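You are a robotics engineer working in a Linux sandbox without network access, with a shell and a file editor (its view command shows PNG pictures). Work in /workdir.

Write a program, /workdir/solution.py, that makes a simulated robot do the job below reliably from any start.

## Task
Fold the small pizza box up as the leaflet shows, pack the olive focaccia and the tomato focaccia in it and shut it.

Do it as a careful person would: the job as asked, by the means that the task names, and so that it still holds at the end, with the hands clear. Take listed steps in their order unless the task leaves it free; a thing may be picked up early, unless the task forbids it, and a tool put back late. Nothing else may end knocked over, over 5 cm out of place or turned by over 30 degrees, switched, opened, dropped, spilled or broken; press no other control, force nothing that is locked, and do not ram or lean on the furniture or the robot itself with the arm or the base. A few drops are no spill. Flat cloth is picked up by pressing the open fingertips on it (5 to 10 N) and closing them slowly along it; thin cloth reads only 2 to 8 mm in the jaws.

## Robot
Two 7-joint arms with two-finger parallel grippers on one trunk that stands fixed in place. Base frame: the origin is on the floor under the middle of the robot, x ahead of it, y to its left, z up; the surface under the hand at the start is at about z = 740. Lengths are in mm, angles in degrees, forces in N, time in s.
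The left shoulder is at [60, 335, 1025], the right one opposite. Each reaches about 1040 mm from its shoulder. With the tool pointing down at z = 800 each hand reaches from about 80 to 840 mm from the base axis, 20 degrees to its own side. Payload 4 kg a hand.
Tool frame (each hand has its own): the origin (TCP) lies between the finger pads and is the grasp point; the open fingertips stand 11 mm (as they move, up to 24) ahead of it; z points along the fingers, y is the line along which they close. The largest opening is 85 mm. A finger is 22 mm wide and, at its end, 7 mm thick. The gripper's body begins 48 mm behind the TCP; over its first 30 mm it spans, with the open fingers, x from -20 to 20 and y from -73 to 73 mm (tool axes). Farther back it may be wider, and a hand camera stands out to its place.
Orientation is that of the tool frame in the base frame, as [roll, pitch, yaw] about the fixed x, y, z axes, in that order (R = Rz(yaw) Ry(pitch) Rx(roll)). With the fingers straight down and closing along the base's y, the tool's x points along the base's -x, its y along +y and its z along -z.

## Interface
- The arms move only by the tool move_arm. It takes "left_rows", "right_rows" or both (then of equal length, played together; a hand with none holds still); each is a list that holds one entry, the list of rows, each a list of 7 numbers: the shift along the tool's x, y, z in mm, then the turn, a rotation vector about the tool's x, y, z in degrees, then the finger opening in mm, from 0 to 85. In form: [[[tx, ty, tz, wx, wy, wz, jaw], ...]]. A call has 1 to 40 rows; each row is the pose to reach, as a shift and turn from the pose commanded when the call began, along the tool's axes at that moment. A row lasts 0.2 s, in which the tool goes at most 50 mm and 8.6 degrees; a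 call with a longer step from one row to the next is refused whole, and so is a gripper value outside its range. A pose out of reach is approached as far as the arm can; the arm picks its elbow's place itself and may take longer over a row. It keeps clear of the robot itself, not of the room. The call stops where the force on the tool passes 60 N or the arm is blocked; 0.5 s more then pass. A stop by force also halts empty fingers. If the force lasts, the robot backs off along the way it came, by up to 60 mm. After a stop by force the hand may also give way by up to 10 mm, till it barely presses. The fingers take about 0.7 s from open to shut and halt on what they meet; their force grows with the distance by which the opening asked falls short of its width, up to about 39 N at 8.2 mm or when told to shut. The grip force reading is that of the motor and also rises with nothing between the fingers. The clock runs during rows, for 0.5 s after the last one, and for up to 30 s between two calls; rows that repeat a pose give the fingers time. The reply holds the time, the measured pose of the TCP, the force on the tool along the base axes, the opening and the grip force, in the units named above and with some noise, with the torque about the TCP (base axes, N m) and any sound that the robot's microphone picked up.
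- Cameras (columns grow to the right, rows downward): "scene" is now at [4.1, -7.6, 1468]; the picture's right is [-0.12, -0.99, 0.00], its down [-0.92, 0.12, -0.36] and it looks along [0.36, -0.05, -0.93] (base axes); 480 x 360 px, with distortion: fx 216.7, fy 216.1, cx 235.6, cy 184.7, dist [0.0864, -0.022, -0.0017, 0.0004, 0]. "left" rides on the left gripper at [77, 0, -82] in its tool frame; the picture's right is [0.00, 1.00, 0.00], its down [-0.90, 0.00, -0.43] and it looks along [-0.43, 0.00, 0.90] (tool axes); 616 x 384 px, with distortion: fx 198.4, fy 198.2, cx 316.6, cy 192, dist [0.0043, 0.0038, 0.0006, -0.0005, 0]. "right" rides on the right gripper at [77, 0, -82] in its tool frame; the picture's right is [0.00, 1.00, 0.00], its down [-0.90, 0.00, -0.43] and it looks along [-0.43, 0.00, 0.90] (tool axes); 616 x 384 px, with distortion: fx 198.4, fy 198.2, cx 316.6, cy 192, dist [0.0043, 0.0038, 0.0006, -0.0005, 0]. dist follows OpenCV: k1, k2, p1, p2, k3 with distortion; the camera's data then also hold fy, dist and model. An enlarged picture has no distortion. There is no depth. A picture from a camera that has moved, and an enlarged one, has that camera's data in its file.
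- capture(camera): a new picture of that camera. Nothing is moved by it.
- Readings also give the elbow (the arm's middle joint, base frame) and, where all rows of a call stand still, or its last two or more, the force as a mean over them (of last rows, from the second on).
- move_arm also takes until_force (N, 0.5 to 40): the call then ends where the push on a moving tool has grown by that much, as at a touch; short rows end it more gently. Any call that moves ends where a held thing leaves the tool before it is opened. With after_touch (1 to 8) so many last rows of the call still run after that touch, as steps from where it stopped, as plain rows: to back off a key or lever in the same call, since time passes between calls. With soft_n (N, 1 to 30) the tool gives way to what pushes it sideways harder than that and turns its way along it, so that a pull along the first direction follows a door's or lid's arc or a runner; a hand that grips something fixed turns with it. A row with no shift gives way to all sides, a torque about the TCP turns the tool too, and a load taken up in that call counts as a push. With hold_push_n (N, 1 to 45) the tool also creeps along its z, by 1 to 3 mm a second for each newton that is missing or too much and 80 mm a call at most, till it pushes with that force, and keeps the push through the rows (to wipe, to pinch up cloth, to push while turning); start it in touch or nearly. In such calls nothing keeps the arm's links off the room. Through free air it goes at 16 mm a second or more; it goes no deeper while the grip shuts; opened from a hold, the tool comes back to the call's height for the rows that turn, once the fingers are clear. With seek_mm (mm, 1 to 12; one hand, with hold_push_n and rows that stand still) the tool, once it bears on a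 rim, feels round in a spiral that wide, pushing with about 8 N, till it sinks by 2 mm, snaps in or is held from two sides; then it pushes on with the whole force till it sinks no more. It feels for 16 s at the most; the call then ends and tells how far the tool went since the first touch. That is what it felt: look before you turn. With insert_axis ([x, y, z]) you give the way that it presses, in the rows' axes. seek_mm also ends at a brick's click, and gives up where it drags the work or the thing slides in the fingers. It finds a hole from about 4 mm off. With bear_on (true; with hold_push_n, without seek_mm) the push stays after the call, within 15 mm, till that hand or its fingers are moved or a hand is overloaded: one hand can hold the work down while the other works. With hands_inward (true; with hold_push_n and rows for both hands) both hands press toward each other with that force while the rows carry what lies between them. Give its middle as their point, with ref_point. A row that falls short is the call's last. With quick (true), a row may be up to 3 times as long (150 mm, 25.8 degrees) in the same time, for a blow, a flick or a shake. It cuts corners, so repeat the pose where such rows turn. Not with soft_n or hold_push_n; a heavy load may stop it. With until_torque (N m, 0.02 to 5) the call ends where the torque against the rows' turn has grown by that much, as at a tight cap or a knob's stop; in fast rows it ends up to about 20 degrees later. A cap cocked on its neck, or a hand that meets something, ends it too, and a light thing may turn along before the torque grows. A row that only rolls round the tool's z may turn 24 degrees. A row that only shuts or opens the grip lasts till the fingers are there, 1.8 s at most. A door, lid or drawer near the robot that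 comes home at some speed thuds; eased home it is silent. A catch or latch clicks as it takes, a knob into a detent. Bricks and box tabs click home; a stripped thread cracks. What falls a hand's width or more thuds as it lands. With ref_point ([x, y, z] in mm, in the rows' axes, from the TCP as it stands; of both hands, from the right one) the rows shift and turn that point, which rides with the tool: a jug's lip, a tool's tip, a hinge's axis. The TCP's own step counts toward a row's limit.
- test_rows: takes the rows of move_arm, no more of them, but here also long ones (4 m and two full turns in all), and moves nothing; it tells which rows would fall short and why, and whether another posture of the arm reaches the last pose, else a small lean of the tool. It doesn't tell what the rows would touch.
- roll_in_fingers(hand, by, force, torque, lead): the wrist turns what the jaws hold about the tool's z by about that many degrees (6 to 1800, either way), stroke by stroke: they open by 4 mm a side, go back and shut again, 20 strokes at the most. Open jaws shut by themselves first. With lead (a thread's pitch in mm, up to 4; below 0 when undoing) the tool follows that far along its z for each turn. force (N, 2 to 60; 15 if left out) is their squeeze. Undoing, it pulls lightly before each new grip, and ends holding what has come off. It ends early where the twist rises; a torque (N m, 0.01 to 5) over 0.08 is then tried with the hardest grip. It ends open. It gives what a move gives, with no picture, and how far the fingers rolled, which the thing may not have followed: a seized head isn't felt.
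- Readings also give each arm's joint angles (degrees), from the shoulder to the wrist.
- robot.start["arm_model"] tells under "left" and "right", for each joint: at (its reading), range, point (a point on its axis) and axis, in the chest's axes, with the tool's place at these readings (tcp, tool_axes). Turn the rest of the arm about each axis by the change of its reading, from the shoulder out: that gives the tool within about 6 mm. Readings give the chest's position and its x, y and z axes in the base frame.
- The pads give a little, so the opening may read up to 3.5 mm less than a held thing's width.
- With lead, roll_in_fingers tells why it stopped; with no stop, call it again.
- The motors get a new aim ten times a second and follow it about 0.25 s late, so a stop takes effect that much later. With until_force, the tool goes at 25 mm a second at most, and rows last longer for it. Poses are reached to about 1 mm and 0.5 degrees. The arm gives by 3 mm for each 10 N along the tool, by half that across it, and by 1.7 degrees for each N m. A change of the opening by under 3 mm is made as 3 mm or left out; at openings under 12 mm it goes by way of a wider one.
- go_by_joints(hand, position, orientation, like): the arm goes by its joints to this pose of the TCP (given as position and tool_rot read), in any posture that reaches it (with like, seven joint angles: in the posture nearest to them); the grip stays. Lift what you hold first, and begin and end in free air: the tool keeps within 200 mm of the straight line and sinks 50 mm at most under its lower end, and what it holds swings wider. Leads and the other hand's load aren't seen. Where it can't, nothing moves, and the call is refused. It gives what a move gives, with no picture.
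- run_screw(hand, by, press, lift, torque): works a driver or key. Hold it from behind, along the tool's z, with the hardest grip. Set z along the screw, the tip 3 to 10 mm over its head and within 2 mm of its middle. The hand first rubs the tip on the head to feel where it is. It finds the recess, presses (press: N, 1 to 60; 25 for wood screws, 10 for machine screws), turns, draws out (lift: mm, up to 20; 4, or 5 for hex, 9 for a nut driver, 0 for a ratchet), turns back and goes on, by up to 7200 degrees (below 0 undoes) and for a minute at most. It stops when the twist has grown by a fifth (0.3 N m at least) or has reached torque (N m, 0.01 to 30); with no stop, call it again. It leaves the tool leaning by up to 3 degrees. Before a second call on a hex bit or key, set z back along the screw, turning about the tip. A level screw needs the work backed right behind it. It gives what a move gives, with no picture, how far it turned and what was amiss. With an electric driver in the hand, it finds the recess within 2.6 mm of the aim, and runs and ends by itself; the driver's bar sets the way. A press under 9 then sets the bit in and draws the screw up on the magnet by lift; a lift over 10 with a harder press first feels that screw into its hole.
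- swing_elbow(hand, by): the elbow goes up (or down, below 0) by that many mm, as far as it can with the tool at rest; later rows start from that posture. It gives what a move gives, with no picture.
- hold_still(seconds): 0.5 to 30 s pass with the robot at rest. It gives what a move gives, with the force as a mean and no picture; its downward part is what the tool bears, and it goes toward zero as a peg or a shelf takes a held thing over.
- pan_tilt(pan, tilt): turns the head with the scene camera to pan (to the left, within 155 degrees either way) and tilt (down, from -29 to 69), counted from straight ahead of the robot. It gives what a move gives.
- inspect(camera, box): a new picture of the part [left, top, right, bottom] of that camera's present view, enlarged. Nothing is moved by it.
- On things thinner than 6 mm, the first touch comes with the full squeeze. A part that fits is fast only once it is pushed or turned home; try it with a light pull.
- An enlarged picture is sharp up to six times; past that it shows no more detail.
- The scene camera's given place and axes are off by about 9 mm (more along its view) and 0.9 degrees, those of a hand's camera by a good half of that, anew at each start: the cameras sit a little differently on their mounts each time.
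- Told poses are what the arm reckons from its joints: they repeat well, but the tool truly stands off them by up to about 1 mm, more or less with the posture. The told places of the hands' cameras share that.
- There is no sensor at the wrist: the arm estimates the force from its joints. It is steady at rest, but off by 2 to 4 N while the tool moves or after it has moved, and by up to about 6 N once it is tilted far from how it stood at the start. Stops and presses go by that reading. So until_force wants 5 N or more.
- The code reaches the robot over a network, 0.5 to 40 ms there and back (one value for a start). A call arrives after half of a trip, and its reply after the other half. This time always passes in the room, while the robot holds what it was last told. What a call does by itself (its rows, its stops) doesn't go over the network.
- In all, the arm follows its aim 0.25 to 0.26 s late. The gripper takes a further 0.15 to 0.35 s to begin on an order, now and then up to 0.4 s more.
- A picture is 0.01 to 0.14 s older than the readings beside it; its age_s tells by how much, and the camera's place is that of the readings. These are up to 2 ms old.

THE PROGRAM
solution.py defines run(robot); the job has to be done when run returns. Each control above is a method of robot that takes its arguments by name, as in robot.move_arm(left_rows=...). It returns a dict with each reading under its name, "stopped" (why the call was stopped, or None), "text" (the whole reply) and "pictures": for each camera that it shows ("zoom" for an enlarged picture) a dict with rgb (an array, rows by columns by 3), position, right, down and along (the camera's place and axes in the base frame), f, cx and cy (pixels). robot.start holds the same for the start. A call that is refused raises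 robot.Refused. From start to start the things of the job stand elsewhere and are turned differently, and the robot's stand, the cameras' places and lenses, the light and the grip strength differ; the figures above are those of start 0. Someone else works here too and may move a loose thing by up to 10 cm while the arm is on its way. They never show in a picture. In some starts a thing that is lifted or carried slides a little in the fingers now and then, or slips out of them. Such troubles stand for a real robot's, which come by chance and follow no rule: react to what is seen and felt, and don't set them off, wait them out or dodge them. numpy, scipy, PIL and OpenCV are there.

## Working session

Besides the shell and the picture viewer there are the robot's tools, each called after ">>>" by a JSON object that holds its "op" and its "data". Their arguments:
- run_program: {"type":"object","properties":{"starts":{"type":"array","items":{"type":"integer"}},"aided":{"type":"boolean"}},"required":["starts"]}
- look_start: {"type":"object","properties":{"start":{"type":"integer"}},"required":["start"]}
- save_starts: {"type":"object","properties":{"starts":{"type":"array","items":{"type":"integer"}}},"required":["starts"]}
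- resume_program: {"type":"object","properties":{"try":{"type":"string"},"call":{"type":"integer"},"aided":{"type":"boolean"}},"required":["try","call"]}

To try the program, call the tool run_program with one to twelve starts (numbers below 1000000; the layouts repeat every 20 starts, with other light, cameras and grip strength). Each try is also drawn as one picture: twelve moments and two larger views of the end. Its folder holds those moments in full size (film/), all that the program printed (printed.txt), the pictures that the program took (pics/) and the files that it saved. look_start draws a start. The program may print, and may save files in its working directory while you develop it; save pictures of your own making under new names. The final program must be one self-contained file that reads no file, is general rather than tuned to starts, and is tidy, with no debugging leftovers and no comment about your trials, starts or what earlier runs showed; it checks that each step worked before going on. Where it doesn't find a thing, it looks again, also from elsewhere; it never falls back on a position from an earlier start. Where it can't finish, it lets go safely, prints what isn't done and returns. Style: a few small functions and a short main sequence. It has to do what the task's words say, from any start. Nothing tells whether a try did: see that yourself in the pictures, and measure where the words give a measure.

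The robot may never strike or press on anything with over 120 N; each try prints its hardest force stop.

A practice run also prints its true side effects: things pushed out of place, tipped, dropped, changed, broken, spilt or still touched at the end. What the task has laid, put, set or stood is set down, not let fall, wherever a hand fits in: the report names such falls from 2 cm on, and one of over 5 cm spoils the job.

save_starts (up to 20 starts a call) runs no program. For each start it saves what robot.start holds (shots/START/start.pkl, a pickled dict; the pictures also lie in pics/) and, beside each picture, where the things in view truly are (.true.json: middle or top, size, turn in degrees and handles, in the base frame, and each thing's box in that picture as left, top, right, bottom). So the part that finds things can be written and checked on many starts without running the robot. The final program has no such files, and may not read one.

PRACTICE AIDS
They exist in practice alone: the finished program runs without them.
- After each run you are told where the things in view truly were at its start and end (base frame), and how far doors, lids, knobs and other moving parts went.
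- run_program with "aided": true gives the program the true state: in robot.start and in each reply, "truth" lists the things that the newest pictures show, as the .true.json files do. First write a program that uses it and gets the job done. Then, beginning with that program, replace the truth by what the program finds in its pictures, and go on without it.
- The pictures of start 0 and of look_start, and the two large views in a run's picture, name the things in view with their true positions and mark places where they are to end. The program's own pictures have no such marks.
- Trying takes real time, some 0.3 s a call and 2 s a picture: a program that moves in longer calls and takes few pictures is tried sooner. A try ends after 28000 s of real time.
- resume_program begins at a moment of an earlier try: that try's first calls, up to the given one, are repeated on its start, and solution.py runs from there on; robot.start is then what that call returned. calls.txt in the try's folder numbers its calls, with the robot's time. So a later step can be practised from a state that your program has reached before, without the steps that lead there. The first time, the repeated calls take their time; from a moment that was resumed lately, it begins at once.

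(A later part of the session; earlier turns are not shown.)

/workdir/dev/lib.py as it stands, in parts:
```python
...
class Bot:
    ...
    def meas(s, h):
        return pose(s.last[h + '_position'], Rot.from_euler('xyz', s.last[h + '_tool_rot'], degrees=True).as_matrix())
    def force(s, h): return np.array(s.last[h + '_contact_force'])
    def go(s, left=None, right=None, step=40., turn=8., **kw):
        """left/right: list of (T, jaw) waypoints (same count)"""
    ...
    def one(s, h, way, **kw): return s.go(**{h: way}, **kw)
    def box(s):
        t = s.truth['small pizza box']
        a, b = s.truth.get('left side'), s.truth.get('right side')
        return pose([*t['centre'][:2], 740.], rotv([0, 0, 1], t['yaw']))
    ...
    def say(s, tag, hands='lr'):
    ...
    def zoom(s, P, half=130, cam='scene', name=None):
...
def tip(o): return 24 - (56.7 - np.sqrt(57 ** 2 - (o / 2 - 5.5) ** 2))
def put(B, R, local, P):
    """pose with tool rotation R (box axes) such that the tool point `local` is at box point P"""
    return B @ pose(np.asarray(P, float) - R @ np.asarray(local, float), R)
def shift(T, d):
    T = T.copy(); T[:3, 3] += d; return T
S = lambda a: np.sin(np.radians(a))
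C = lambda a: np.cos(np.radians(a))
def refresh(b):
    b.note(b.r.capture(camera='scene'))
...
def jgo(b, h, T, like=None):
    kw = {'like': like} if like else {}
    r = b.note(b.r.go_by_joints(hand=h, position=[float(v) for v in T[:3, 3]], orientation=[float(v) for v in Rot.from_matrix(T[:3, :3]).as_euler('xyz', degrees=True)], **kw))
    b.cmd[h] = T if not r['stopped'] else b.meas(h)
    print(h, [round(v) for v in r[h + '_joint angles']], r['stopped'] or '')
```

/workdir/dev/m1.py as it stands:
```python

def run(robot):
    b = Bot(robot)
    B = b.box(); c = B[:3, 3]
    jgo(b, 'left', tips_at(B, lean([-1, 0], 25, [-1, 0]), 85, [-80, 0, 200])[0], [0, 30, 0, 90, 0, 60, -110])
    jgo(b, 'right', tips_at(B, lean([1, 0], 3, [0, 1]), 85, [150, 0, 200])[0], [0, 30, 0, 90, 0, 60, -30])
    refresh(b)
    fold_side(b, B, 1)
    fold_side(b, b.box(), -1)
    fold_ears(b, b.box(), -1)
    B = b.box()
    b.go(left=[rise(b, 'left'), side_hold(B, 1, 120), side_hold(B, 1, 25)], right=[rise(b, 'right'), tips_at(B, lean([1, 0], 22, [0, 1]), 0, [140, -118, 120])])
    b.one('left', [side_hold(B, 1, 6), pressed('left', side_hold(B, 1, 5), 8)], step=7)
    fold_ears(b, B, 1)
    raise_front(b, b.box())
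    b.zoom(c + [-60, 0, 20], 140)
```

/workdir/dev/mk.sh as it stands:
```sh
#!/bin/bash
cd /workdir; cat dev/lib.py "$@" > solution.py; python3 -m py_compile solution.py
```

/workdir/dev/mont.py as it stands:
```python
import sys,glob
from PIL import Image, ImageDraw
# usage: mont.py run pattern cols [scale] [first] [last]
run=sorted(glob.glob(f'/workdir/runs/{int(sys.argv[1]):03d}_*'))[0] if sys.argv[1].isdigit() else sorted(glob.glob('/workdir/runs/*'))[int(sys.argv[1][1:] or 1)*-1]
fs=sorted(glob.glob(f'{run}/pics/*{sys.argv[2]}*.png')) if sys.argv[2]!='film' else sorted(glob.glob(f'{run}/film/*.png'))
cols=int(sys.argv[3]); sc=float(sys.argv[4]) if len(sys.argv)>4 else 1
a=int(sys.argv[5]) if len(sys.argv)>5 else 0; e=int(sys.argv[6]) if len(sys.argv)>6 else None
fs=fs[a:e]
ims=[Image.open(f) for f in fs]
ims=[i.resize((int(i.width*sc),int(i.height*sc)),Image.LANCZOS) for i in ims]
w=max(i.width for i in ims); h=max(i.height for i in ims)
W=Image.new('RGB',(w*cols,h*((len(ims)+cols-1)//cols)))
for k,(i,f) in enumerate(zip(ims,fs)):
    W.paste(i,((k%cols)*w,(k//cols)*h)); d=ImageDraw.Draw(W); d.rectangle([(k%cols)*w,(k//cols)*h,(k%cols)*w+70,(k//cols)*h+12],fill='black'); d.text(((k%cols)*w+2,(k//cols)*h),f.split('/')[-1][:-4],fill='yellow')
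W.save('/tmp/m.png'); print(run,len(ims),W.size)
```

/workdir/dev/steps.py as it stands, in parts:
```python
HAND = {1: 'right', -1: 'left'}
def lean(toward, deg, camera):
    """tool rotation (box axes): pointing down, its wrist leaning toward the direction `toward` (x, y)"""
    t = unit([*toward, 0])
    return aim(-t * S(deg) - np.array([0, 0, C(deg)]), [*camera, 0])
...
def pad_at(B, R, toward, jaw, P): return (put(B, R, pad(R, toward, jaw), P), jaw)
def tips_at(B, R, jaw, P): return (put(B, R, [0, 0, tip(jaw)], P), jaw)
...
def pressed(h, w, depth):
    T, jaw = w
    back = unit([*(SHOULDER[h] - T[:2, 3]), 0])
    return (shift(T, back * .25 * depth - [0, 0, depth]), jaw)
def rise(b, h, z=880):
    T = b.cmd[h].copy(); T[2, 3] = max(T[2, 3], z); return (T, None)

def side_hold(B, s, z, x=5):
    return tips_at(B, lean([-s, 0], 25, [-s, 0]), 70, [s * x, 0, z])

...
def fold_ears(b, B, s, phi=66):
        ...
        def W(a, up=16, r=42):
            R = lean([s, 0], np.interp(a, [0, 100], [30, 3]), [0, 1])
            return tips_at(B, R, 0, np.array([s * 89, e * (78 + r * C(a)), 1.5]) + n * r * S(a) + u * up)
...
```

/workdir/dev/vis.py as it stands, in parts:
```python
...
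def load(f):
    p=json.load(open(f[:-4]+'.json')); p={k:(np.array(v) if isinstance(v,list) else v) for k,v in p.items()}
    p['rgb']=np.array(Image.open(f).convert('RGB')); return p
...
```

```bash
cd /workdir
python3 - <<'EOF'
s=open('/workdir/dev/steps.py').read()
i=s.index('def side_hold')
s=s[:i]+'''def flank_at(B, out, t, P, jaw=40):
    return (put(B, lean(out, t, out), [-11, 0, tip(jaw)], P), jaw)
def side_hold(B, s, z, x=5):
    return tips_at(B, lean([-s, 0], 20, [-s, 0]), 70, [s * x, 0, z])

def fold_side(b, B, s):
    h, o = HAND[s], HAND[-s]
    def W(x, z, t=0): return flank_at(B, [s, 0], t, [s * x, 0, z])
    def arc(a, pre, dz, t=0): return W(89 + 49.5 * C(a) - pre, 49.5 * S(a) + dz, t)
    b.go(**{h: [rise(b, h), W(147, 120), W(147, 25)], o: [rise(b, o), side_hold(B, s, 120), side_hold(B, s, 25)]})
    b.go(**{h: [W(147, 6), W(147, -3)], o: [side_hold(B, s, 8), pressed(o, side_hold(B, s, 5), 16)]}, step=7)
    b.one(h, [W(127.5, -3)], step=5)
    b.one(h, [arc(a, 11, -3) for a in range(6, 43, 6)])
    b.say('lifted')
    b.one(h, [W(146, 24), W(144, 3, 12)], step=12)
    b.one(h, [W(128, 3, 20)] + [arc(a, 10, -14, 22) for a in range(28, 69, 8)] + [W(86, 31, 22), W(74, 28, 22), W(63, 25, 22)], step=7)
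    b.say('over')
    b.one(h, [W(80, 32, 22), W(116, 34, 22), W(135, 75, 22)], step=14)
    b.say('side', '')

def fold_ears(b, B, s, phi=66):
    h = HAND[s]
    u, n = np.array([s * C(phi), 0, S(phi)]), np.array([-s * S(phi), 0, C(phi)])
    for e in (-1, 1):
        def W(a, up=17, r=42):
            R = lean([s, 0], np.interp(a, [0, 100], [28, 8]), [s, 0])
            return tips_at(B, R, 0, np.array([s * 89, e * (78 + r * C(a)), 1.5]) + n * r * S(a) + u * up)
        b.one(h, [W(-36, 80), W(-36, 27)], step=25)
        b.one(h, [W(0, 18)] + [W(a) for a in (25, 50, 75, 100, 125)], step=10)
        b.say('ear over', '')
        b.one(h, [W(100), W(70), W(40, 22), W(35, 80)], step=18)
    b.say('ears', '')

def front_hold(B, z, y=40):
    return tips_at(B, lean([0, 1], 15, [0, 1]), 50, [0, y, z])

def raise_front(b, B):
    h, o = 'right', 'left'
    def W(y, z, t=0): return flank_at(B, [0, -1], t, [0, -81 + y, z], 20)
    b.go(right=[rise(b, h), tips_at(B, lean([0, -1], 0, [0, 1]), 20, [160, -120, 150]), tips_at(B, lean([0, -1], 0, [-1, 0]), 20, [60, -190, 150]), W(-114, 140)])
    b.go(left=[rise(b, o), front_hold(B, 120)])
    b.go(**{h: [W(-114, 25)], o: [front_hold(B, 25)]})
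    b.go(**{h: [W(-114, 6), W(-114, -3)], o: [front_hold(B, 8), pressed(o, front_hold(B, 5), 16)]}, step=7)
    b.one(h, [W(-92, -3)], step=5)
    b.one(h, [W(-91, 15), W(-86, 28), W(-77, 38), W(-70, 42)], step=6)
    b.say('curled')
    b.one(h, [W(-112, 36), W(-110, 3, 20)], step=14)
    b.say('released', '')
    for g in (((-93, 3), (-89, 18), (-80, 35)), ((-66, 50), (-48, 58)), ((-30, 52), (-15, 42), (0, 38))):
        b.one(h, [W(y, z, 25) for y, z in g], step=8)
        b.say('raise', 'r')
    b.one(h, [W(-50, 30, 25), W(-90, 60, 10)], step=14)
    b.say('front', '')

def roll_front(b, B, cam=-1):
    h = 'right'
    def W(y, z, t, jaw): return pad_at(B, lean([0, -1], t, [cam, 0]), [0, 1], jaw, [0, -81 + y, z])
    b.one(h, [W(-100, 100, 20, 55), W(-80, 62, 35, 55)])
    for g in (((-45, 70, 35, 55), (-15, 78, 35, 55), (5, 82, 35, 55)), ((20, 82, 35, 55), (33, 73, 35, 55)), ((40, 62, 33, 55), (42, 51, 30, 55)),
              ((41, 42, 26, 50), (38, 34, 22, 45)), ((34, 27, 17, 39), (29, 21, 12, 33)), ((24, 17, 8, 27), (18, 14, 5, 21)), ((13, 12, 2, 15), (13, 12, 2, 15)), ((8, 12, 0, 9),) * 3):
        b.one(h, [W(*p) for p in g], step=6)
        b.say(f'roll {g[-1]} {b.last["right_opening"]:.0f}', 'r')
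    b.one(h, [(None, 30)]); b.one(h, [W(18, 80, 0, 30)], step=20)
    b.say('locked', '')
'''
open('/workdir/dev/steps.py','w').write(s)
open('/workdir/dev/m1.py','w').write('''
def run(robot):
    b = Bot(robot)
    B = b.box(); c = B[:3, 3]
    jgo(b, 'left', side_hold(B, 1, 200, -80)[0], [0, 30, 0, 90, 0, 60, -110])
    jgo(b, 'right', side_hold(B, -1, 200, -150)[0], [0, 30, 0, 90, 0, 60, -130])
    refresh(b)
    fold_side(b, B, 1)
    fold_side(b, b.box(), -1)
    fold_ears(b, b.box(), -1)
    B = b.box()
    b.go(left=[rise(b, 'left'), side_hold(B, 1, 120), side_hold(B, 1, 25)], right=[rise(b, 'right'), tips_at(B, lean([1, 0], 22, [1, 0]), 0, [140, -118, 120])])
    b.one('left', [side_hold(B, 1, 8), pressed('left', side_hold(B, 1, 5), 8)], step=7)
    fold_ears(b, B, 1)
    raise_front(b, b.box())
    roll_front(b, b.box())
    b.go(left=[rise(b, 'left'), front_hold(B, 200, 100)], right=[(shift(b.cmd['right'], [0, -200, 60]), None)])
    b.zoom(c + [0, 0, 20], 120)
    b.say('end')
''')
EOF
dev/mk.sh dev/steps.py dev/m1.py
```

```text
(no output)
```

>>> {"op": "run_program", "data": {"starts": [8], "aided": true}}

```text
start 8: the program ran to its end; ended at 150 s after 61 calls; force stops 0; side effects: none; picture: runs/021_start8/film.png
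truly, at the start (base frame, mm): small pizza box middle [515.0, 166.0, 741.0], turned -92.0 degrees; olive focaccia middle [566.0, -148.0, 758.0], turned 90.0 degrees; small pizza box inside top [517.0, 166.0, 743.0], turned -92.0 degrees; tomato focaccia middle [562.0, -64.0, 758.0], turned 94.0 degrees; focaccia board middle [564.0, -106.0, 744.0], turned 92.0 degrees; small pizza box left side middle [519.0, 280.0, 741.0], turned to 0.0 degrees (shut 90.0, open 0.0); small pizza box left front ear middle [412.0, 283.0, 741.0], turned to -0.0 degrees (shut 90.0, open 0.0); small pizza box front wall middle [409.0, 170.0, 741.0], turned to -0.0 degrees (shut 90.0, open 0.0); small pizza box wall top middle [381.0, 171.0, 741.0], turned to -0.0 degrees (shut 90.0, open 0.0); small pizza box left back ear middle [625.0, 276.0, 741.0], turned to 0.0 degrees (shut 90.0, open 0.0); small pizza box back wall middle [622.0, 162.0, 741.0], turned to -0.0 degrees (shut 90.0, open 0.0); small pizza box inner wall middle [354.0, 172.0, 741.0], turned to 0.0 degrees (shut 90.0, open 0.0); small pizza box right side middle [511.0, 52.0, 741.0], turned to 0.0 degrees (shut 90.0, open 0.0); small pizza box right front ear middle [404.0, 56.0, 741.0], turned to -0.0 degrees (shut 90.0, open 0.0); small pizza box right back ear middle [617.0, 49.0, 741.0], turned to 0.0 degrees (shut 90.0, open 0.0); small yellow t-shirt middle [698.0, -411.0, 772.0], its own corners (two of the hem, then the upper outer ends) [[619.0, -415.0, 741.0], [691.0, -407.0, 741.0], [747.0, -509.0, 741.0], [643.0, -334.0, 741.0]], the middle of its top edge [782.0, -434.0, 745.0], 21% lying open
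truly, at the end (base frame, mm): small pizza box middle [516.0, 169.0, 742.0], turned -92.0 degrees; olive focaccia middle [566.0, -148.0, 758.0], turned 90.0 degrees; small pizza box inside top [518.0, 168.0, 743.0], turned -92.0 degrees; tomato focaccia middle [562.0, -64.0, 758.0], turned 94.0 degrees; small pizza box right front ear middle [405.0, 58.0, 744.0], turned to 0.0 degrees (shut 90.0, open 0.0); small pizza box right side middle [513.0, 55.0, 744.0], turned to 6.7 degrees (shut 90.0, open 0.0); focaccia board middle [564.0, -106.0, 744.0], turned 92.0 degrees; small pizza box back wall middle [622.0, 166.0, 742.0], turned to 0.0 degrees (shut 90.0, open 0.0); small pizza box lid middle [723.0, 163.0, 742.0], turned to -0.0 degrees (shut 90.0, open 0.0); small pizza box inner wall middle [390.0, 172.0, 776.0], turned to 4.1 degrees (shut 90.0, open 0.0); small pizza box right back ear middle [618.0, 52.0, 744.0], turned to 0.0 degrees (shut 90.0, open 0.0); small pizza box left back ear middle [625.0, 279.0, 742.0], turned to 0.1 degrees (shut 90.0, open 0.0); small pizza box front wall middle [410.0, 171.0, 744.0], turned to 5.0 degrees (shut 90.0, open 0.0); small pizza box wall top middle [386.0, 172.0, 749.0], turned to 90.8 degrees (shut 90.0, open 0.0); small pizza box right lid wing middle [723.0, 59.0, 742.0], turned to 0.0 degrees (shut 90.0, open 0.0); small pizza box left lid wing middle [729.0, 266.0, 742.0], turned to 0.0 degrees (shut 90.0, open 0.0)
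truly, parts that move: small pizza box left side turns from 90 (shut) to 0 (open) degrees: 0 at the start, 0 to 0.1 on the way, 0.1 at the end; small pizza box left front ear turns from 90 (shut) to 0 (open) degrees: -0 at the start, -0 to -0 on the way, 0 at the end; small pizza box front wall turns from 90 (shut) to 0 (open) degrees: -0 at the start, -0 to 18.5 on the way, 5 at the end; small pizza box wall top turns from 90 (shut) to 0 (open) degrees: -0 at the start, -0 to 157.2 on the way, 90.8 at the end; small pizza box left back ear turns from 90 (shut) to 0 (open) degrees: 0 at the start, 0 to 0.1 on the way, 0.1 at the end; small pizza box back wall turns from 90 (shut) to 0 (open) degrees: -0 at the start, -0 to 0.1 on the way, 0 at the end; small pizza box inner wall turns from 90 (shut) to 0 (open) degrees: 0 at the start, 0 to 17 on the way, 4.1 at the end; small pizza box right side turns from 90 (shut) to 0 (open) degrees: 0 at the start, 0 to 6.7 on the way, 6.7 at the end
left [-17, 29, -21, 92, -11, 62, -84] 
right [17, 33, -17, 84, -9, 54, -118] 
[lifted] [516,169,741],-92,0 RS=6 |l F=[-4,3,31] e=[4,1,16] |r F=[-2,1,0]
[over] [517,172,741],-92,0 RS=7 |l F=[-4,6,29] e=[5,2,15] |r F=[-2,0,0]
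[side] [517,172,741],-92,0 RS=7
[lifted] [516,168,741],-92,0 RS=7 |l F=[1,1,0] |r F=[-2,-4,21] e=[3,1,15]
[over] [516,168,741],-92,0 RS=7 |l F=[-1,3,-1] |r F=[-3,-4,21] e=[3,1,15]
[side] [516,168,741],-92,0 RS=7
[ear over] [516,168,741],-92,0 RS=7
[ear over] [516,168,741],-92,0 RS=7
[ears] [516,169,741],-92,0 RS=7
[ear over] [515,168,741],-91,0 RS=7
[ear over] [515,168,741],-91,0 RS=7
[ears] [515,168,741],-91,0 RS=7
[curled] [518,168,741],-92,0 WT=44 IW=17 RS=7 |l F=[-1,2,28] e=[5,-1,16] |r F=[-8,0,5] e=[-5,2,2]
[released] [518,168,741],-92,0 WT=18 IW=3 RS=7
[raise] [518,168,741],-92,0 FW=9 WT=29 IW=8 RS=7 |r F=[-4,0,2]
[raise] [518,168,741],-92,0 FW=18 WT=52 IW=14 RS=7 |r F=[-5,-1,3] e=[-3,1,2]
[raise] [518,168,741],-92,0 FW=12 WT=126 IW=12 RS=7 |r F=[-3,-1,2] e=[-1,1,2]
[front] [518,168,741],-92,0 FW=3 WT=63 IW=4 RS=7
[roll (5,82,35,55) 55] [518,168,741],-92,0 FW=8 WT=88 IW=6 RS=7 |r F=[-2,0,0]
[roll (33,73,35,55) 55] [518,168,741],-92,0 FW=11 WT=121 IW=9 RS=7 |r F=[-5,0,2]
[roll (42,51,30,55) 55] [518,168,741],-92,0 FW=4 WT=144 IW=10 RS=7 |r F=[-3,0,4]
[roll (38,34,22,45) 45] [518,168,741],-92,0 FW=3 WT=153 IW=10 RS=7 |r F=[-1,-1,4]
[roll (29,21,12,33) 33] [518,168,741],-92,0 FW=2 WT=156 IW=10 RS=7 |r F=[-1,1,3]
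[roll (18,14,5,21) 21] [518,168,741],-92,0 FW=3 WT=157 IW=11 RS=7 |r F=[-2,0,3]
[roll (13,12,2,15) 15] [518,168,741],-92,0 FW=4 WT=157 IW=11 RS=7 |r F=[-2,0,2] e=[-2,1,1]
[roll (8,12,0,9) 10] [518,168,741],-92,0 FW=4 WT=157 IW=12 RS=7 |r F=[-3,0,2]
[locked] [518,168,741],-92,0 FW=5 WT=91 IW=4 RS=7
[end] [516,169,742],-92,0 FW=5 WT=91 IW=4 RS=7 |l F=[-1,0,0] |r F=[-2,0,-1]
```

```bash
cd /workdir && python3 - <<'EOF'
import json,glob
for n in range(20):
    d={}
    for f in glob.glob(f'shots/{n}/pics/*.true.json'):
        j=json.load(open(f))
        for t in (j if isinstance(j,list) else j.get('things',j.get('truth'))): d[t['name']]=t
    b=d['small pizza box']; o=d.get('focaccia board',{})
    print(n,b['centre'][:2],b['yaw'],o.get('centre'),o.get('yaw'))
EOF
cat > dev/e10.py <<'EOF'

def run(robot):
    b = Bot(robot)
    B = b.box(); c = B[:3, 3]
    jgo(b, 'left', side_hold(B, 1, 200, -80)[0], [0, 30, 0, 90, 0, 60, -110])
    jgo(b, 'right', side_hold(B, -1, 200, -150)[0], [0, 30, 0, 90, 0, 60, -130])
    refresh(b)
    for s in (-1, 1):
        h, o = HAND[s], HAND[-s]
        b.go(**{h: [rise(b, h), flank_at(B, [s, 0], 0, [s * 147, 0, 120])], o: [rise(b, o), side_hold(B, s, 120), side_hold(B, s, 25)]})
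        b.one(o, [side_hold(B, s, 8), pressed(o, side_hold(B, s, 5), 20)], step=7)
        for t, zp, pre, groups in ((0, -3, 11, [(6, 12)]), (4, -3, 11, [(6, 12)]), (-4, -3, 11, [(6, 12)]), (0, -6, 11, [(6, 12, 16)]), (0, -5, 14, [(6, 12), (18,), (24,), (30,), (36,), (42,)])):
            B = b.box(); Bi = np.linalg.inv(B)
            def W(x, z): return flank_at(B, [s, 0], t, [s * x, 0, z])
            def st():
                T = Bi @ b.meas(h); p = T @ [-11, 0, tip(40), 1]; a = b.truth[h + ' side']['now']; f = B[:3, :3].T @ b.force(h); bx = b.truth['small pizza box']
                q = Bi @ [*bx['centre'], 1]
                return f"{s * p[0]:.1f}/{p[2]:.1f} t={np.degrees(-s * T[0, 2]):.1f},{np.degrees(T[1, 2]):.1f} a={a:.1f} gap={p[2] - 49.5 * S(a):.1f} F={s * f[0]:.0f},{f[2]:.0f} H={b.force(o)[2]:.0f} bx={s * q[0]:.0f};"
            b.one(h, [W(147, 25)]); b.one(h, [W(147, 6), W(147, zp)], step=7)
            log = []
            b.one(h, [W(138.5 - pre, zp)], step=5); log.append(st())
            for g in groups:
                b.one(h, [W(89 + 49.5 * C(a) - pre, zp + 49.5 * S(a)) for a in g]); log.append(st())
            b.one(h, [(shift(b.cmd[h], B[:3, 0] * s * 30), None)], step=10)
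            print(s, t, zp, pre, '\n      '.join(log))
EOF
dev/mk.sh dev/steps.py dev/e10.py
```

```text
0 [488.0, 159.0] -106.0 [390.0, -153.0, 744.0] 38.0
1 [502.0, 124.0] -93.0 [579.0, -184.0, 744.0] -161.0
2 [379.0, 154.0] -54.0 [466.0, -157.0, 744.0] 37.0
3 [376.0, 197.0] -10.0 [356.0, -92.0, 744.0] 68.0
4 [423.0, 143.0] -4.0 [531.0, -160.0, 744.0] 168.0
5 [478.0, 105.0] -86.0 [515.0, -144.0, 744.0] 178.0
6 [435.0, 308.0] -107.0 [387.0, 5.0, 744.0] -85.0
7 [410.0, 212.0] -69.0 [512.0, -45.0, 744.0] -90.0
8 [515.0, 166.0] -92.0 [564.0, -106.0, 744.0] 92.0
9 [505.0, 229.0] -94.0 [596.0, -28.0, 744.0] 76.0
10 [479.0, 183.0] -127.0 [502.0, -198.0, 744.0] -134.0
11 [509.0, 207.0] -79.0 [571.0, -138.0, 744.0] 75.0
12 [525.0, 173.0] -107.0 [588.0, -187.0, 744.0] -132.0
13 [436.0, 177.0] 20.0 [421.0, -184.0, 744.0] -67.0
14 [484.0, 198.0] -117.0 [579.0, -189.0, 744.0] 109.0
15 [499.0, 70.0] -122.0 None None
16 [493.0, 309.0] -87.0 [466.0, 33.0, 744.0] 108.0
17 [544.0, 175.0] -91.0 [527.0, -129.0, 744.0] 121.0
18 [391.0, 228.0] -137.0 [390.0, -202.0, 744.0] 56.0
19 [535.0, 209.0] -89.0 [430.0, -116.0, 744.0] 120.0
```

>>> {"op": "run_program", "data": {"starts": [8], "aided": true}}

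```text
start 8: the program ran to its end; ended at 105 s after 68 calls; force stops 0; side effects: pizza is still touched; picture: runs/022_start8/film.png
truly, at the start (base frame, mm): small pizza box middle [515.0, 166.0, 741.0], turned -92.0 degrees; olive focaccia middle [566.0, -148.0, 758.0], turned 90.0 degrees; small pizza box inside top [517.0, 166.0, 743.0], turned -92.0 degrees; tomato focaccia middle [562.0, -64.0, 758.0], turned 94.0 degrees; focaccia board middle [564.0, -106.0, 744.0], turned 92.0 degrees; small pizza box left side middle [519.0, 280.0, 741.0], turned to 0.0 degrees (shut 90.0, open 0.0); small pizza box left front ear middle [412.0, 283.0, 741.0], turned to -0.0 degrees (shut 90.0, open 0.0); small pizza box front wall middle [409.0, 170.0, 741.0], turned to -0.0 degrees (shut 90.0, open 0.0); small pizza box wall top middle [381.0, 171.0, 741.0], turned to -0.0 degrees (shut 90.0, open 0.0); small pizza box left back ear middle [625.0, 276.0, 741.0], turned to 0.0 degrees (shut 90.0, open 0.0); small pizza box back wall middle [622.0, 162.0, 741.0], turned to -0.0 degrees (shut 90.0, open 0.0); small pizza box inner wall middle [354.0, 172.0, 741.0], turned to 0.0 degrees (shut 90.0, open 0.0); small pizza box right side middle [511.0, 52.0, 741.0], turned to 0.0 degrees (shut 90.0, open 0.0); small pizza box right front ear middle [404.0, 56.0, 741.0], turned to -0.0 degrees (shut 90.0, open 0.0); small pizza box right back ear middle [617.0, 49.0, 741.0], turned to 0.0 degrees (shut 90.0, open 0.0); small yellow t-shirt middle [698.0, -411.0, 772.0], its own corners (two of the hem, then the upper outer ends) [[619.0, -415.0, 741.0], [691.0, -407.0, 741.0], [747.0, -509.0, 741.0], [643.0, -334.0, 741.0]], the middle of its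 top edge [782.0, -434.0, 745.0], 21% lying open
truly, at the end (base frame, mm): small pizza box middle [516.0, 162.0, 741.0], turned -91.0 degrees; olive focaccia middle [566.0, -148.0, 758.0], turned 90.0 degrees; small pizza box inside top [518.0, 162.0, 743.0], turned -91.0 degrees; tomato focaccia middle [562.0, -64.0, 758.0], turned 94.0 degrees; small pizza box right side middle [514.0, 49.0, 747.0], turned to 14.0 degrees (shut 90.0, open 0.0); small pizza box front wall middle [410.0, 164.0, 742.0], turned to 0.2 degrees (shut 90.0, open 0.0); small pizza box back wall middle [623.0, 160.0, 742.0], turned to 0.0 degrees (shut 90.0, open 0.0); small pizza box left side middle [519.0, 275.0, 747.0], turned to 12.5 degrees (shut 90.0, open 0.0); small pizza box right back ear middle [620.0, 47.0, 747.0], turned to 0.0 degrees (shut 90.0, open 0.0); small pizza box right front ear middle [407.0, 52.0, 747.0], turned to 0.1 degrees (shut 90.0, open 0.0); focaccia board middle [564.0, -106.0, 744.0], turned 92.0 degrees; small pizza box wall top middle [382.0, 165.0, 742.0], turned to 0.0 degrees (shut 90.0, open 0.0); small pizza box left front ear middle [411.0, 277.0, 747.0], turned to 0.0 degrees (shut 90.0, open 0.0); small pizza box left back ear middle [624.0, 273.0, 747.0], turned to 0.0 degrees (shut 90.0, open 0.0); small pizza box inner wall middle [355.0, 166.0, 742.0], turned to 0.0 degrees (shut 90.0, open 0.0); small pizza box lid middle [724.0, 158.0, 742.0], turned to -0.0 degrees (shut 90.0, open 0.0)
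truly, parts that move: small pizza box left side turns from 90 (shut) to 0 (open) degrees: 0 at the start, 0 to 35.3 on the way, 12.5 at the end; small pizza box left front ear turns from 90 (shut) to 0 (open) degrees: -0 at the start, -0 to -0 on the way, 0 at the end; small pizza box front wall turns from 90 (shut) to 0 (open) degrees: -0 at the start, -0 to 0.2 on the way, 0.2 at the end; small pizza box wall top turns from 90 (shut) to 0 (open) degrees: -0 at the start, -0 to -0 on the way, 0 at the end; small pizza box left back ear turns from 90 (shut) to 0 (open) degrees: 0 at the start, 0 to 0 on the way, 0 at the end; small pizza box back wall turns from 90 (shut) to 0 (open) degrees: -0 at the start, -0 to -0 on the way, 0 at the end; small pizza box inner wall turns from 90 (shut) to 0 (open) degrees: 0 at the start, 0 to 0 on the way, 0 at the end; small pizza box right side turns from 90 (shut) to 0 (open) degrees: 0 at the start, 0 to 37.9 on the way, 14 at the end
left [-17, 28, -21, 92, -12, 61, -83] 
right [17, 33, -17, 84, -9, 54, -118] 
-1 0 -3 11 138.0/0.1 t=-0.8,0.1 a=-0.0 gap=0.1 F=17,7 H=25 bx=0;
      136.1/7.0 t=-1.0,0.1 a=7.7 gap=0.4 F=15,-1 H=24 bx=-1;
-1 4 -3 11 137.5/1.5 t=3.0,0.2 a=-0.0 gap=1.5 F=16,6 H=24 bx=-0;
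      136.6/7.3 t=2.9,0.3 a=7.0 gap=1.2 F=15,-2 H=24 bx=-0;
-1 -4 -3 11 138.5/-0.1 t=-5.0,-0.0 a=0.2 gap=-0.3 F=17,6 H=24 bx=1;
      136.9/6.7 t=-5.1,-0.0 a=7.9 gap=-0.1 F=15,-2 H=25 bx=-1;
-1 0 -6 11 138.2/-0.2 t=-0.5,0.2 a=0.1 gap=-0.3 F=16,12 H=24 bx=0;
      136.3/6.3 t=-0.8,0.2 a=7.5 gap=-0.1 F=15,-3 H=25 bx=-1;
-1 0 -5 14 138.4/-0.2 t=-0.9,0.1 a=0.1 gap=-0.3 F=21,13 H=25 bx=-0;
      135.5/3.8 t=-1.0,-0.0 a=4.3 gap=0.1 F=17,0 H=25 bx=-2;
      134.9/8.2 t=-1.1,-0.0 a=9.7 gap=-0.2 F=18,-1 H=25 bx=-2;
      132.3/12.9 t=-1.1,-0.0 a=13.7 gap=1.1 F=17,-1 H=24 bx=-4;
      130.1/19.1 t=-1.1,-0.0 a=21.5 gap=0.9 F=17,2 H=24 bx=-4;
      127.8/24.2 t=-1.1,-0.0 a=27.9 gap=1.0 F=19,4 H=24 bx=-4;
      124.5/29.5 t=-1.1,-0.0 a=35.3 gap=0.9 F=18,6 H=24 bx=-4;
1 0 -3 11 138.5/-0.8 t=-0.9,-0.1 a=-0.0 gap=-0.8 F=16,7 H=36 bx=0;
      136.8/3.3 t=-1.0,-0.2 a=4.3 gap=-0.4 F=14,-2 H=35 bx=-1;
1 4 -3 11 137.8/0.5 t=2.9,-0.1 a=0.4 gap=0.1 F=14,10 H=35 bx=-0;
      137.3/3.8 t=2.8,-0.2 a=4.4 gap=0.0 F=13,-0 H=35 bx=-0;
1 -4 -3 11 137.9/-0.7 t=-4.9,-0.1 a=0.7 gap=-1.3 F=14,8 H=35 bx=-0;
      137.6/3.5 t=-5.2,-0.1 a=5.9 gap=-1.6 F=13,-0 H=35 bx=-0;
1 0 -6 11 137.6/-0.8 t=-0.8,0.1 a=0.8 gap=-1.5 F=15,14 H=35 bx=-0;
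      136.9/3.9 t=-1.2,-0.1 a=6.5 gap=-1.7 F=12,-2 H=35 bx=-1;
1 0 -5 14 138.3/-0.8 t=-1.1,-0.1 a=0.7 gap=-1.4 F=21,14 H=34 bx=0;
      136.5/1.2 t=-1.4,-0.2 a=2.8 gap=-1.2 F=16,1 H=37 bx=-1;
      135.8/6.2 t=-1.5,-0.2 a=8.6 gap=-1.2 F=16,1 H=37 bx=-2;
      134.8/10.5 t=-1.6,-0.2 a=13.6 gap=-1.2 F=18,0 H=37 bx=-2;
      133.2/15.6 t=-1.7,-0.1 a=20.0 gap=-1.4 F=19,2 H=37 bx=-2;
      130.2/21.7 t=-1.7,-0.1 a=27.9 gap=-1.5 F=19,5 H=37 bx=-2;
      126.1/28.9 t=-1.4,-0.1 a=37.9 gap=-1.5 F=18,8 H=37 bx=-2;
```

```bash
cd /workdir
python3 - <<'EOF'
s=open('/workdir/dev/steps.py').read()
i=s.index('def flank_at')
j=s.index('def fold_ears'); k=s.index('def front_hold')
ears=s[j:k].replace("[28, 8]), [s, 0])","[30, 3]), [0, 1])").replace("W(-36, 80), W(-36, 27)","W(-32, 80), W(-32, 24)").replace("        b.say('ear over', '')\n","")
s=s[:i]+'''def side_hold(B, s, z, x=5):
    return tips_at(B, lean([-s, 0], 22, [-s, 0]), 70, [s * x, 0, z])
def press(b, h, at, force, bias=(0, 0, 0)):
    b.one(h, [at(8), pressed(h, at(5), 10)], step=7)
    depth = np.clip(10 * force / max(b.force(h)[2], 8), 6, 28)
    T, jaw = pressed(h, at(5), depth)
    b.one(h, [(shift(T, bias), jaw)], step=5)

def fold_side(b, B, s):
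    h, o = HAND[s], HAND[-s]
    def W(x, z, t=5): return pad_at(B, lean([s, 0], t, [0, 1]), [s, 0], 50, [s * x, 0, z])
    def arc(a, pre, dz, t=5): return W(89 + 49.5 * C(a) - pre, 49.5 * S(a) + dz, t)
    b.go(**{h: [rise(b, h), W(147, 120), W(147, 25)], o: [rise(b, o), side_hold(B, s, 120), side_hold(B, s, 25)]})
    press(b, o, lambda z: side_hold(B, s, z), 35, B[:3, 0] * s * 3)
    b.one(h, [W(147, 6), W(147, -3.5)], step=7)
    b.one(h, [W(124.5, -3.5)], step=5)
    b.one(h, [arc(a, 14, -3.5) for a in range(4, 45, 4)])
    b.say('lifted')
    b.one(h, [W(146, 24), W(146, 2)], step=12)
    b.one(h, [W(131, 2)] + [arc(a, 8, -14) for a in range(26, 67, 8)] + [W(88, 31, 8), W(78, 28, 14), W(63, 25, 24)], step=7)
    b.one(h, [W(80, 32, 22), W(116, 34, 22), W(135, 75, 22)], step=14)
    b.say('side', '')

'''+ears+'''def front_hold(B, z, y=40):
    return tips_at(B, lean([0, 1], 15, [0, 1]), 50, [0, y, z])

def raise_front(b, B):
    h, o = 'left', 'right'
    def W(y, z, t=5, jaw=50): return pad_at(B, lean([0, -1], t, [-1, 0]), [0, -1], jaw, [0, -81 + y, z])
    b.go(**{h: [rise(b, h), W(-114, 140)], o: [rise(b, o)]})
    b.go(**{h: [W(-114, 100), W(-114, 25)], o: [front_hold(B, 140), front_hold(B, 25)]})
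    press(b, o, lambda z: front_hold(B, z), 30, B[:3, 1] * -3)
    for k in range(2):
        b.one(h, [W(-114, 6), W(-114, -3.5)], step=7)
        b.one(h, [W(-90, -3.5)], step=5)
        b.one(h, [W(-88, 12), W(-82, 24), W(-75, 30)], step=4)
        b.say('curled')
        b.one(h, [W(-112, 24)], step=14)
        b.say('released', '')
    b.one(h, [W(-112, 10, 35, 60), W(-108, 5, 35, 60), W(-91, 5, 35, 60)], step=8)
    for g in ((10, 20, 30), (40, 50, 60), (70, 80, 90, 100)):
        b.one(h, [W(-89 * C(a), 89 * S(a), 35, 60) for a in g], step=8)
        b.say('raise', 'l')
    b.one(h, [W(-60, 85, 35, 60), W(-130, 70, 35, 55)], step=14)
    b.say('front', '')

def roll_front(b, B, cam=-1):
    h = 'left'
    def W(y, z, t, jaw): return pad_at(B, lean([0, -1], t, [cam, 0]), [0, 1], jaw, [0, -81 + y, z])
    b.one(h, [W(-85, 62, 35, 55)])
    for g in (((-55, 62, 35, 55), (-30, 78, 35, 55), (5, 86, 35, 55)), ((20, 83, 35, 55), (33, 73, 35, 55)), ((40, 62, 33, 55), (42, 51, 30, 55)),
              ((41, 42, 26, 50), (38, 34, 22, 45)), ((34, 27, 17, 39), (29, 21, 12, 33)), ((24, 17, 8, 27), (18, 14, 5, 21)), ((13, 12, 2, 15), (13, 12, 2, 15)), ((8, 12, 0, 9),) * 3):
        b.one(h, [W(*p) for p in g], step=6)
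        b.say(f'roll {g[-1]} {b.last[h + "_opening"]:.0f}', 'l')
    b.one(h, [(None, 30)]); b.one(h, [W(18, 80, 0, 30)], step=20)
    b.say('locked', '')
'''
open('/workdir/dev/steps.py','w').write(s)
open('/workdir/dev/m1.py','w').write('''
def run(robot):
    b = Bot(robot)
    B = b.box(); c = B[:3, 3]
    jgo(b, 'left', side_hold(B, 1, 200, -80)[0], [0, 30, 0, 90, 0, 60, -110])
    jgo(b, 'right', tips_at(B, lean([1, 0], 3, [0, 1]), 85, [150, 0, 200])[0], [0, 30, 0, 90, 0, 60, -30])
    refresh(b)
    fold_side(b, B, 1)
    fold_side(b, b.box(), -1)
    fold_ears(b, b.box(), -1)
    B = b.box()
    b.go(left=[rise(b, 'left'), side_hold(B, 1, 120), side_hold(B, 1, 25)], right=[rise(b, 'right'), tips_at(B, lean([1, 0], 22, [0, 1]), 0, [140, -118, 120])])
    press(b, 'left', lambda z: side_hold(B, 1, z), 15)
    fold_ears(b, B, 1)
    raise_front(b, b.box())
    roll_front(b, b.box())
    b.go(right=[rise(b, 'right'), (shift(front_hold(B, 200, 0)[0], [0, -200, 0]), None)], left=[(shift(b.cmd['left'], [0, 0, 60]), None), (shift(b.cmd['left'], [0, 200, 60]), None)])
    b.zoom(c + [0, 0, 20], 120)
    b.say('end')
''')
EOF
dev/mk.sh dev/steps.py dev/m1.py
```

```text
(no output)
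```

>>> {"op": "run_program", "data": {"starts": [8], "aided": true}}

```text
start 8: the program ran to its end; ended at 164 s after 70 calls; force stops 0; side effects: none; picture: runs/023_start8/film.png
truly, at the start (base frame, mm): small pizza box middle [515.0, 166.0, 741.0], turned -92.0 degrees; olive focaccia middle [566.0, -148.0, 758.0], turned 90.0 degrees; small pizza box inside top [517.0, 166.0, 743.0], turned -92.0 degrees; tomato focaccia middle [562.0, -64.0, 758.0], turned 94.0 degrees; focaccia board middle [564.0, -106.0, 744.0], turned 92.0 degrees; small pizza box left side middle [519.0, 280.0, 741.0], turned to 0.0 degrees (shut 90.0, open 0.0); small pizza box left front ear middle [412.0, 283.0, 741.0], turned to -0.0 degrees (shut 90.0, open 0.0); small pizza box front wall middle [409.0, 170.0, 741.0], turned to -0.0 degrees (shut 90.0, open 0.0); small pizza box wall top middle [381.0, 171.0, 741.0], turned to -0.0 degrees (shut 90.0, open 0.0); small pizza box left back ear middle [625.0, 276.0, 741.0], turned to 0.0 degrees (shut 90.0, open 0.0); small pizza box back wall middle [622.0, 162.0, 741.0], turned to -0.0 degrees (shut 90.0, open 0.0); small pizza box inner wall middle [354.0, 172.0, 741.0], turned to 0.0 degrees (shut 90.0, open 0.0); small pizza box right side middle [511.0, 52.0, 741.0], turned to 0.0 degrees (shut 90.0, open 0.0); small pizza box right front ear middle [404.0, 56.0, 741.0], turned to -0.0 degrees (shut 90.0, open 0.0); small pizza box right back ear middle [617.0, 49.0, 741.0], turned to 0.0 degrees (shut 90.0, open 0.0); small yellow t-shirt middle [698.0, -411.0, 772.0], its own corners (two of the hem, then the upper outer ends) [[619.0, -415.0, 741.0], [691.0, -407.0, 741.0], [747.0, -509.0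, 741.0], [643.0, -334.0, 741.0]], the middle of its top edge [782.0, -434.0, 745.0], 21% lying open
truly, at the end (base frame, mm): small pizza box middle [514.0, 165.0, 742.0], turned -92.0 degrees; olive focaccia middle [566.0, -148.0, 758.0], turned 90.0 degrees; small pizza box inside top [516.0, 165.0, 743.0], turned -92.0 degrees; tomato focaccia middle [562.0, -64.0, 758.0], turned 94.0 degrees; small pizza box right back ear middle [599.0, 86.0, 775.0], turned to 72.6 degrees (shut 90.0, open 0.0); small pizza box right side middle [512.0, 65.0, 763.0], turned to 62.5 degrees (shut 90.0, open 0.0); small pizza box right front ear middle [424.0, 92.0, 776.0], turned to 70.1 degrees (shut 90.0, open 0.0); small pizza box left front ear middle [429.0, 243.0, 776.0], turned to 70.7 degrees (shut 90.0, open 0.0); small pizza box left back ear middle [604.0, 240.0, 775.0], turned to 70.7 degrees (shut 90.0, open 0.0); small pizza box back wall middle [621.0, 162.0, 742.0], turned to -0.0 degrees (shut 90.0, open 0.0); small pizza box front wall middle [408.0, 168.0, 742.0], turned to 0.0 degrees (shut 90.0, open 0.0); small pizza box wall top middle [380.0, 169.0, 742.0], turned to -0.0 degrees (shut 90.0, open 0.0); small pizza box left side middle [517.0, 265.0, 764.0], turned to 63.2 degrees (shut 90.0, open 0.0); small pizza box inner wall middle [353.0, 170.0, 742.0], turned to -0.0 degrees (shut 90.0, open 0.0); small pizza box lid middle [722.0, 160.0, 741.0], turned to 0.0 degrees (shut 90.0, open 0.0); small pizza box right lid wing middle [722.0, 56.0, 741.0], turned to 0.0 degrees (shut 90.0, open 0.0)
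truly, parts that move: small pizza box left side turns from 90 (shut) to 0 (open) degrees: 0 at the start, 0 to 133.6 on the way, 63.2 at the end; small pizza box left front ear turns from 90 (shut) to 0 (open) degrees: -0 at the start, -0 to 141.7 on the way, 70.7 at the end; small pizza box front wall turns from 90 (shut) to 0 (open) degrees: -0 at the start, -0 to -0 on the way, 0 at the end; small pizza box wall top turns from 90 (shut) to 0 (open) degrees: -0 at the start, -0 to -0 on the way, -0 at the end; small pizza box left back ear turns from 90 (shut) to 0 (open) degrees: 0 at the start, 0 to 141.9 on the way, 70.7 at the end; small pizza box back wall turns from 90 (shut) to 0 (open) degrees: -0 at the start, -0 to -0 on the way, -0 at the end; small pizza box inner wall turns from 90 (shut) to 0 (open) degrees: 0 at the start, 0 to 0 on the way, -0 at the end; small pizza box right side turns from 90 (shut) to 0 (open) degrees: 0 at the start, 0 to 133.1 on the way, 62.5 at the end
left [-22, 30, -26, 92, -11, 61, -84] 
right [25, 40, -21, 70, 12, 70, -47] 
[lifted] [515,166,741],-92,0 RS=45 |l F=[-3,4,32] e=[3,1,16] |r F=[-4,-14,8] e=[1,-9,2]
[side] [515,166,741],-92,0 RS=66
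[lifted] [515,166,741],-92,0 LS=45 RS=66 |l F=[1,15,7] e=[1,10,3] |r F=[-7,-8,35] e=[3,3,27]
[side] [515,166,741],-92,0 LS=66 RS=66
[ears] [516,167,741],-92,0 LS=63 LFE=71 LBE=71 RS=66
[ears] [515,165,741],-92,0 LS=63 LFE=71 LBE=71 RS=62 RFE=70 RBE=73
[curled] [514,165,742],-92,0 LS=63 LFE=71 LBE=71 RS=62 RFE=70 RBE=73 |l F=[-1,1,0] e=[0,0,85] |r F=[-2,0,-1] e=[22,-27,108]
[released] [514,165,742],-92,0 LS=63 LFE=71 LBE=71 RS=62 RFE=70 RBE=73
[curled] [514,165,742],-92,0 LS=63 LFE=71 LBE=71 RS=62 RFE=70 RBE=73 |l F=[-2,1,0] e=[0,0,85] |r F=[-2,0,-1] e=[22,-27,108]
[released] [514,165,742],-92,0 LS=63 LFE=71 LBE=71 RS=62 RFE=70 RBE=73
[raise] [514,165,742],-92,0 LS=63 LFE=71 LBE=71 RS=62 RFE=70 RBE=73 |l F=[-1,3,-1] e=[-11,-1,89]
[raise] [514,165,742],-92,0 LS=63 LFE=71 LBE=71 RS=62 RFE=70 RBE=73 |l F=[-1,2,1] e=[-5,-1,83]
[raise] [514,165,742],-92,0 LS=63 LFE=71 LBE=71 RS=62 RFE=70 RBE=73 |l F=[-1,3,0] e=[-4,-1,73]
[front] [514,165,742],-92,0 LS=63 LFE=71 LBE=71 RS=62 RFE=70 RBE=73
[roll (5,86,35,55) 55] [514,165,742],-92,0 LS=63 LFE=71 LBE=71 RS=62 RFE=70 RBE=73 |l F=[-1,2,0] e=[-9,-2,84]
[roll (33,73,35,55) 55] [514,165,742],-92,0 LS=63 LFE=71 LBE=71 RS=62 RFE=70 RBE=73 |l F=[-2,2,0] e=[-12,0,79]
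[roll (42,51,30,55) 55] [514,165,742],-92,0 LS=63 LFE=71 LBE=71 RS=62 RFE=70 RBE=73 |l F=[0,1,0] e=[-15,-1,78]
[roll (38,34,22,45) 45] [514,165,742],-92,0 LS=63 LFE=71 LBE=71 RS=62 RFE=70 RBE=73 |l F=[0,0,0] e=[-16,-1,78]
[roll (29,21,12,33) 33] [514,165,742],-92,0 LS=63 LFE=71 LBE=71 RS=62 RFE=70 RBE=73 |l F=[0,0,0] e=[-18,-1,78]
[roll (18,14,5,21) 21] [514,165,742],-92,0 LS=63 LFE=71 LBE=71 RS=62 RFE=70 RBE=73 |l F=[-2,-1,1] e=[-18,0,79]
[roll (13,12,2,15) 15] [514,165,742],-92,0 LS=63 LFE=71 LBE=71 RS=62 RFE=70 RBE=73 |l F=[-1,0,1] e=[-18,0,79]
[roll (8,12,0,9) 10] [514,165,742],-92,0 LS=63 LFE=71 LBE=71 RS=62 RFE=70 RBE=73 |l F=[-1,0,0] e=[-18,-1,79]
[locked] [514,165,742],-92,0 LS=63 LFE=71 LBE=71 RS=62 RFE=70 RBE=73
[end] [514,165,742],-92,0 LS=63 LFE=71 LBE=71 RS=62 RFE=70 RBE=73 |l F=[-1,1,-2] e=[4,-202,77] |r F=[-2,1,0] e=[42,152,3]
```

```bash
cd /workdir && sed -n 34,48p runs/023_start8/calls.txt; python3 dev/mont.py L film 3 0.6 6 9
```

```text
34 97.1 s move_arm
35 99.7 s move_arm
36 102.8 s move_arm
37 107.1 s move_arm
38 109.6 s move_arm
39 110.6 s move_arm
40 112.7 s move_arm
41 114.3 s move_arm
42 115.8 s move_arm
43 117.2 s move_arm
44 118.7 s move_arm
45 120.2 s move_arm
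46 122.9 s move_arm
47 124.0 s move_arm
48 125.5 s move_arm
/workdir/runs/023_start8 3 (1152, 240)
```

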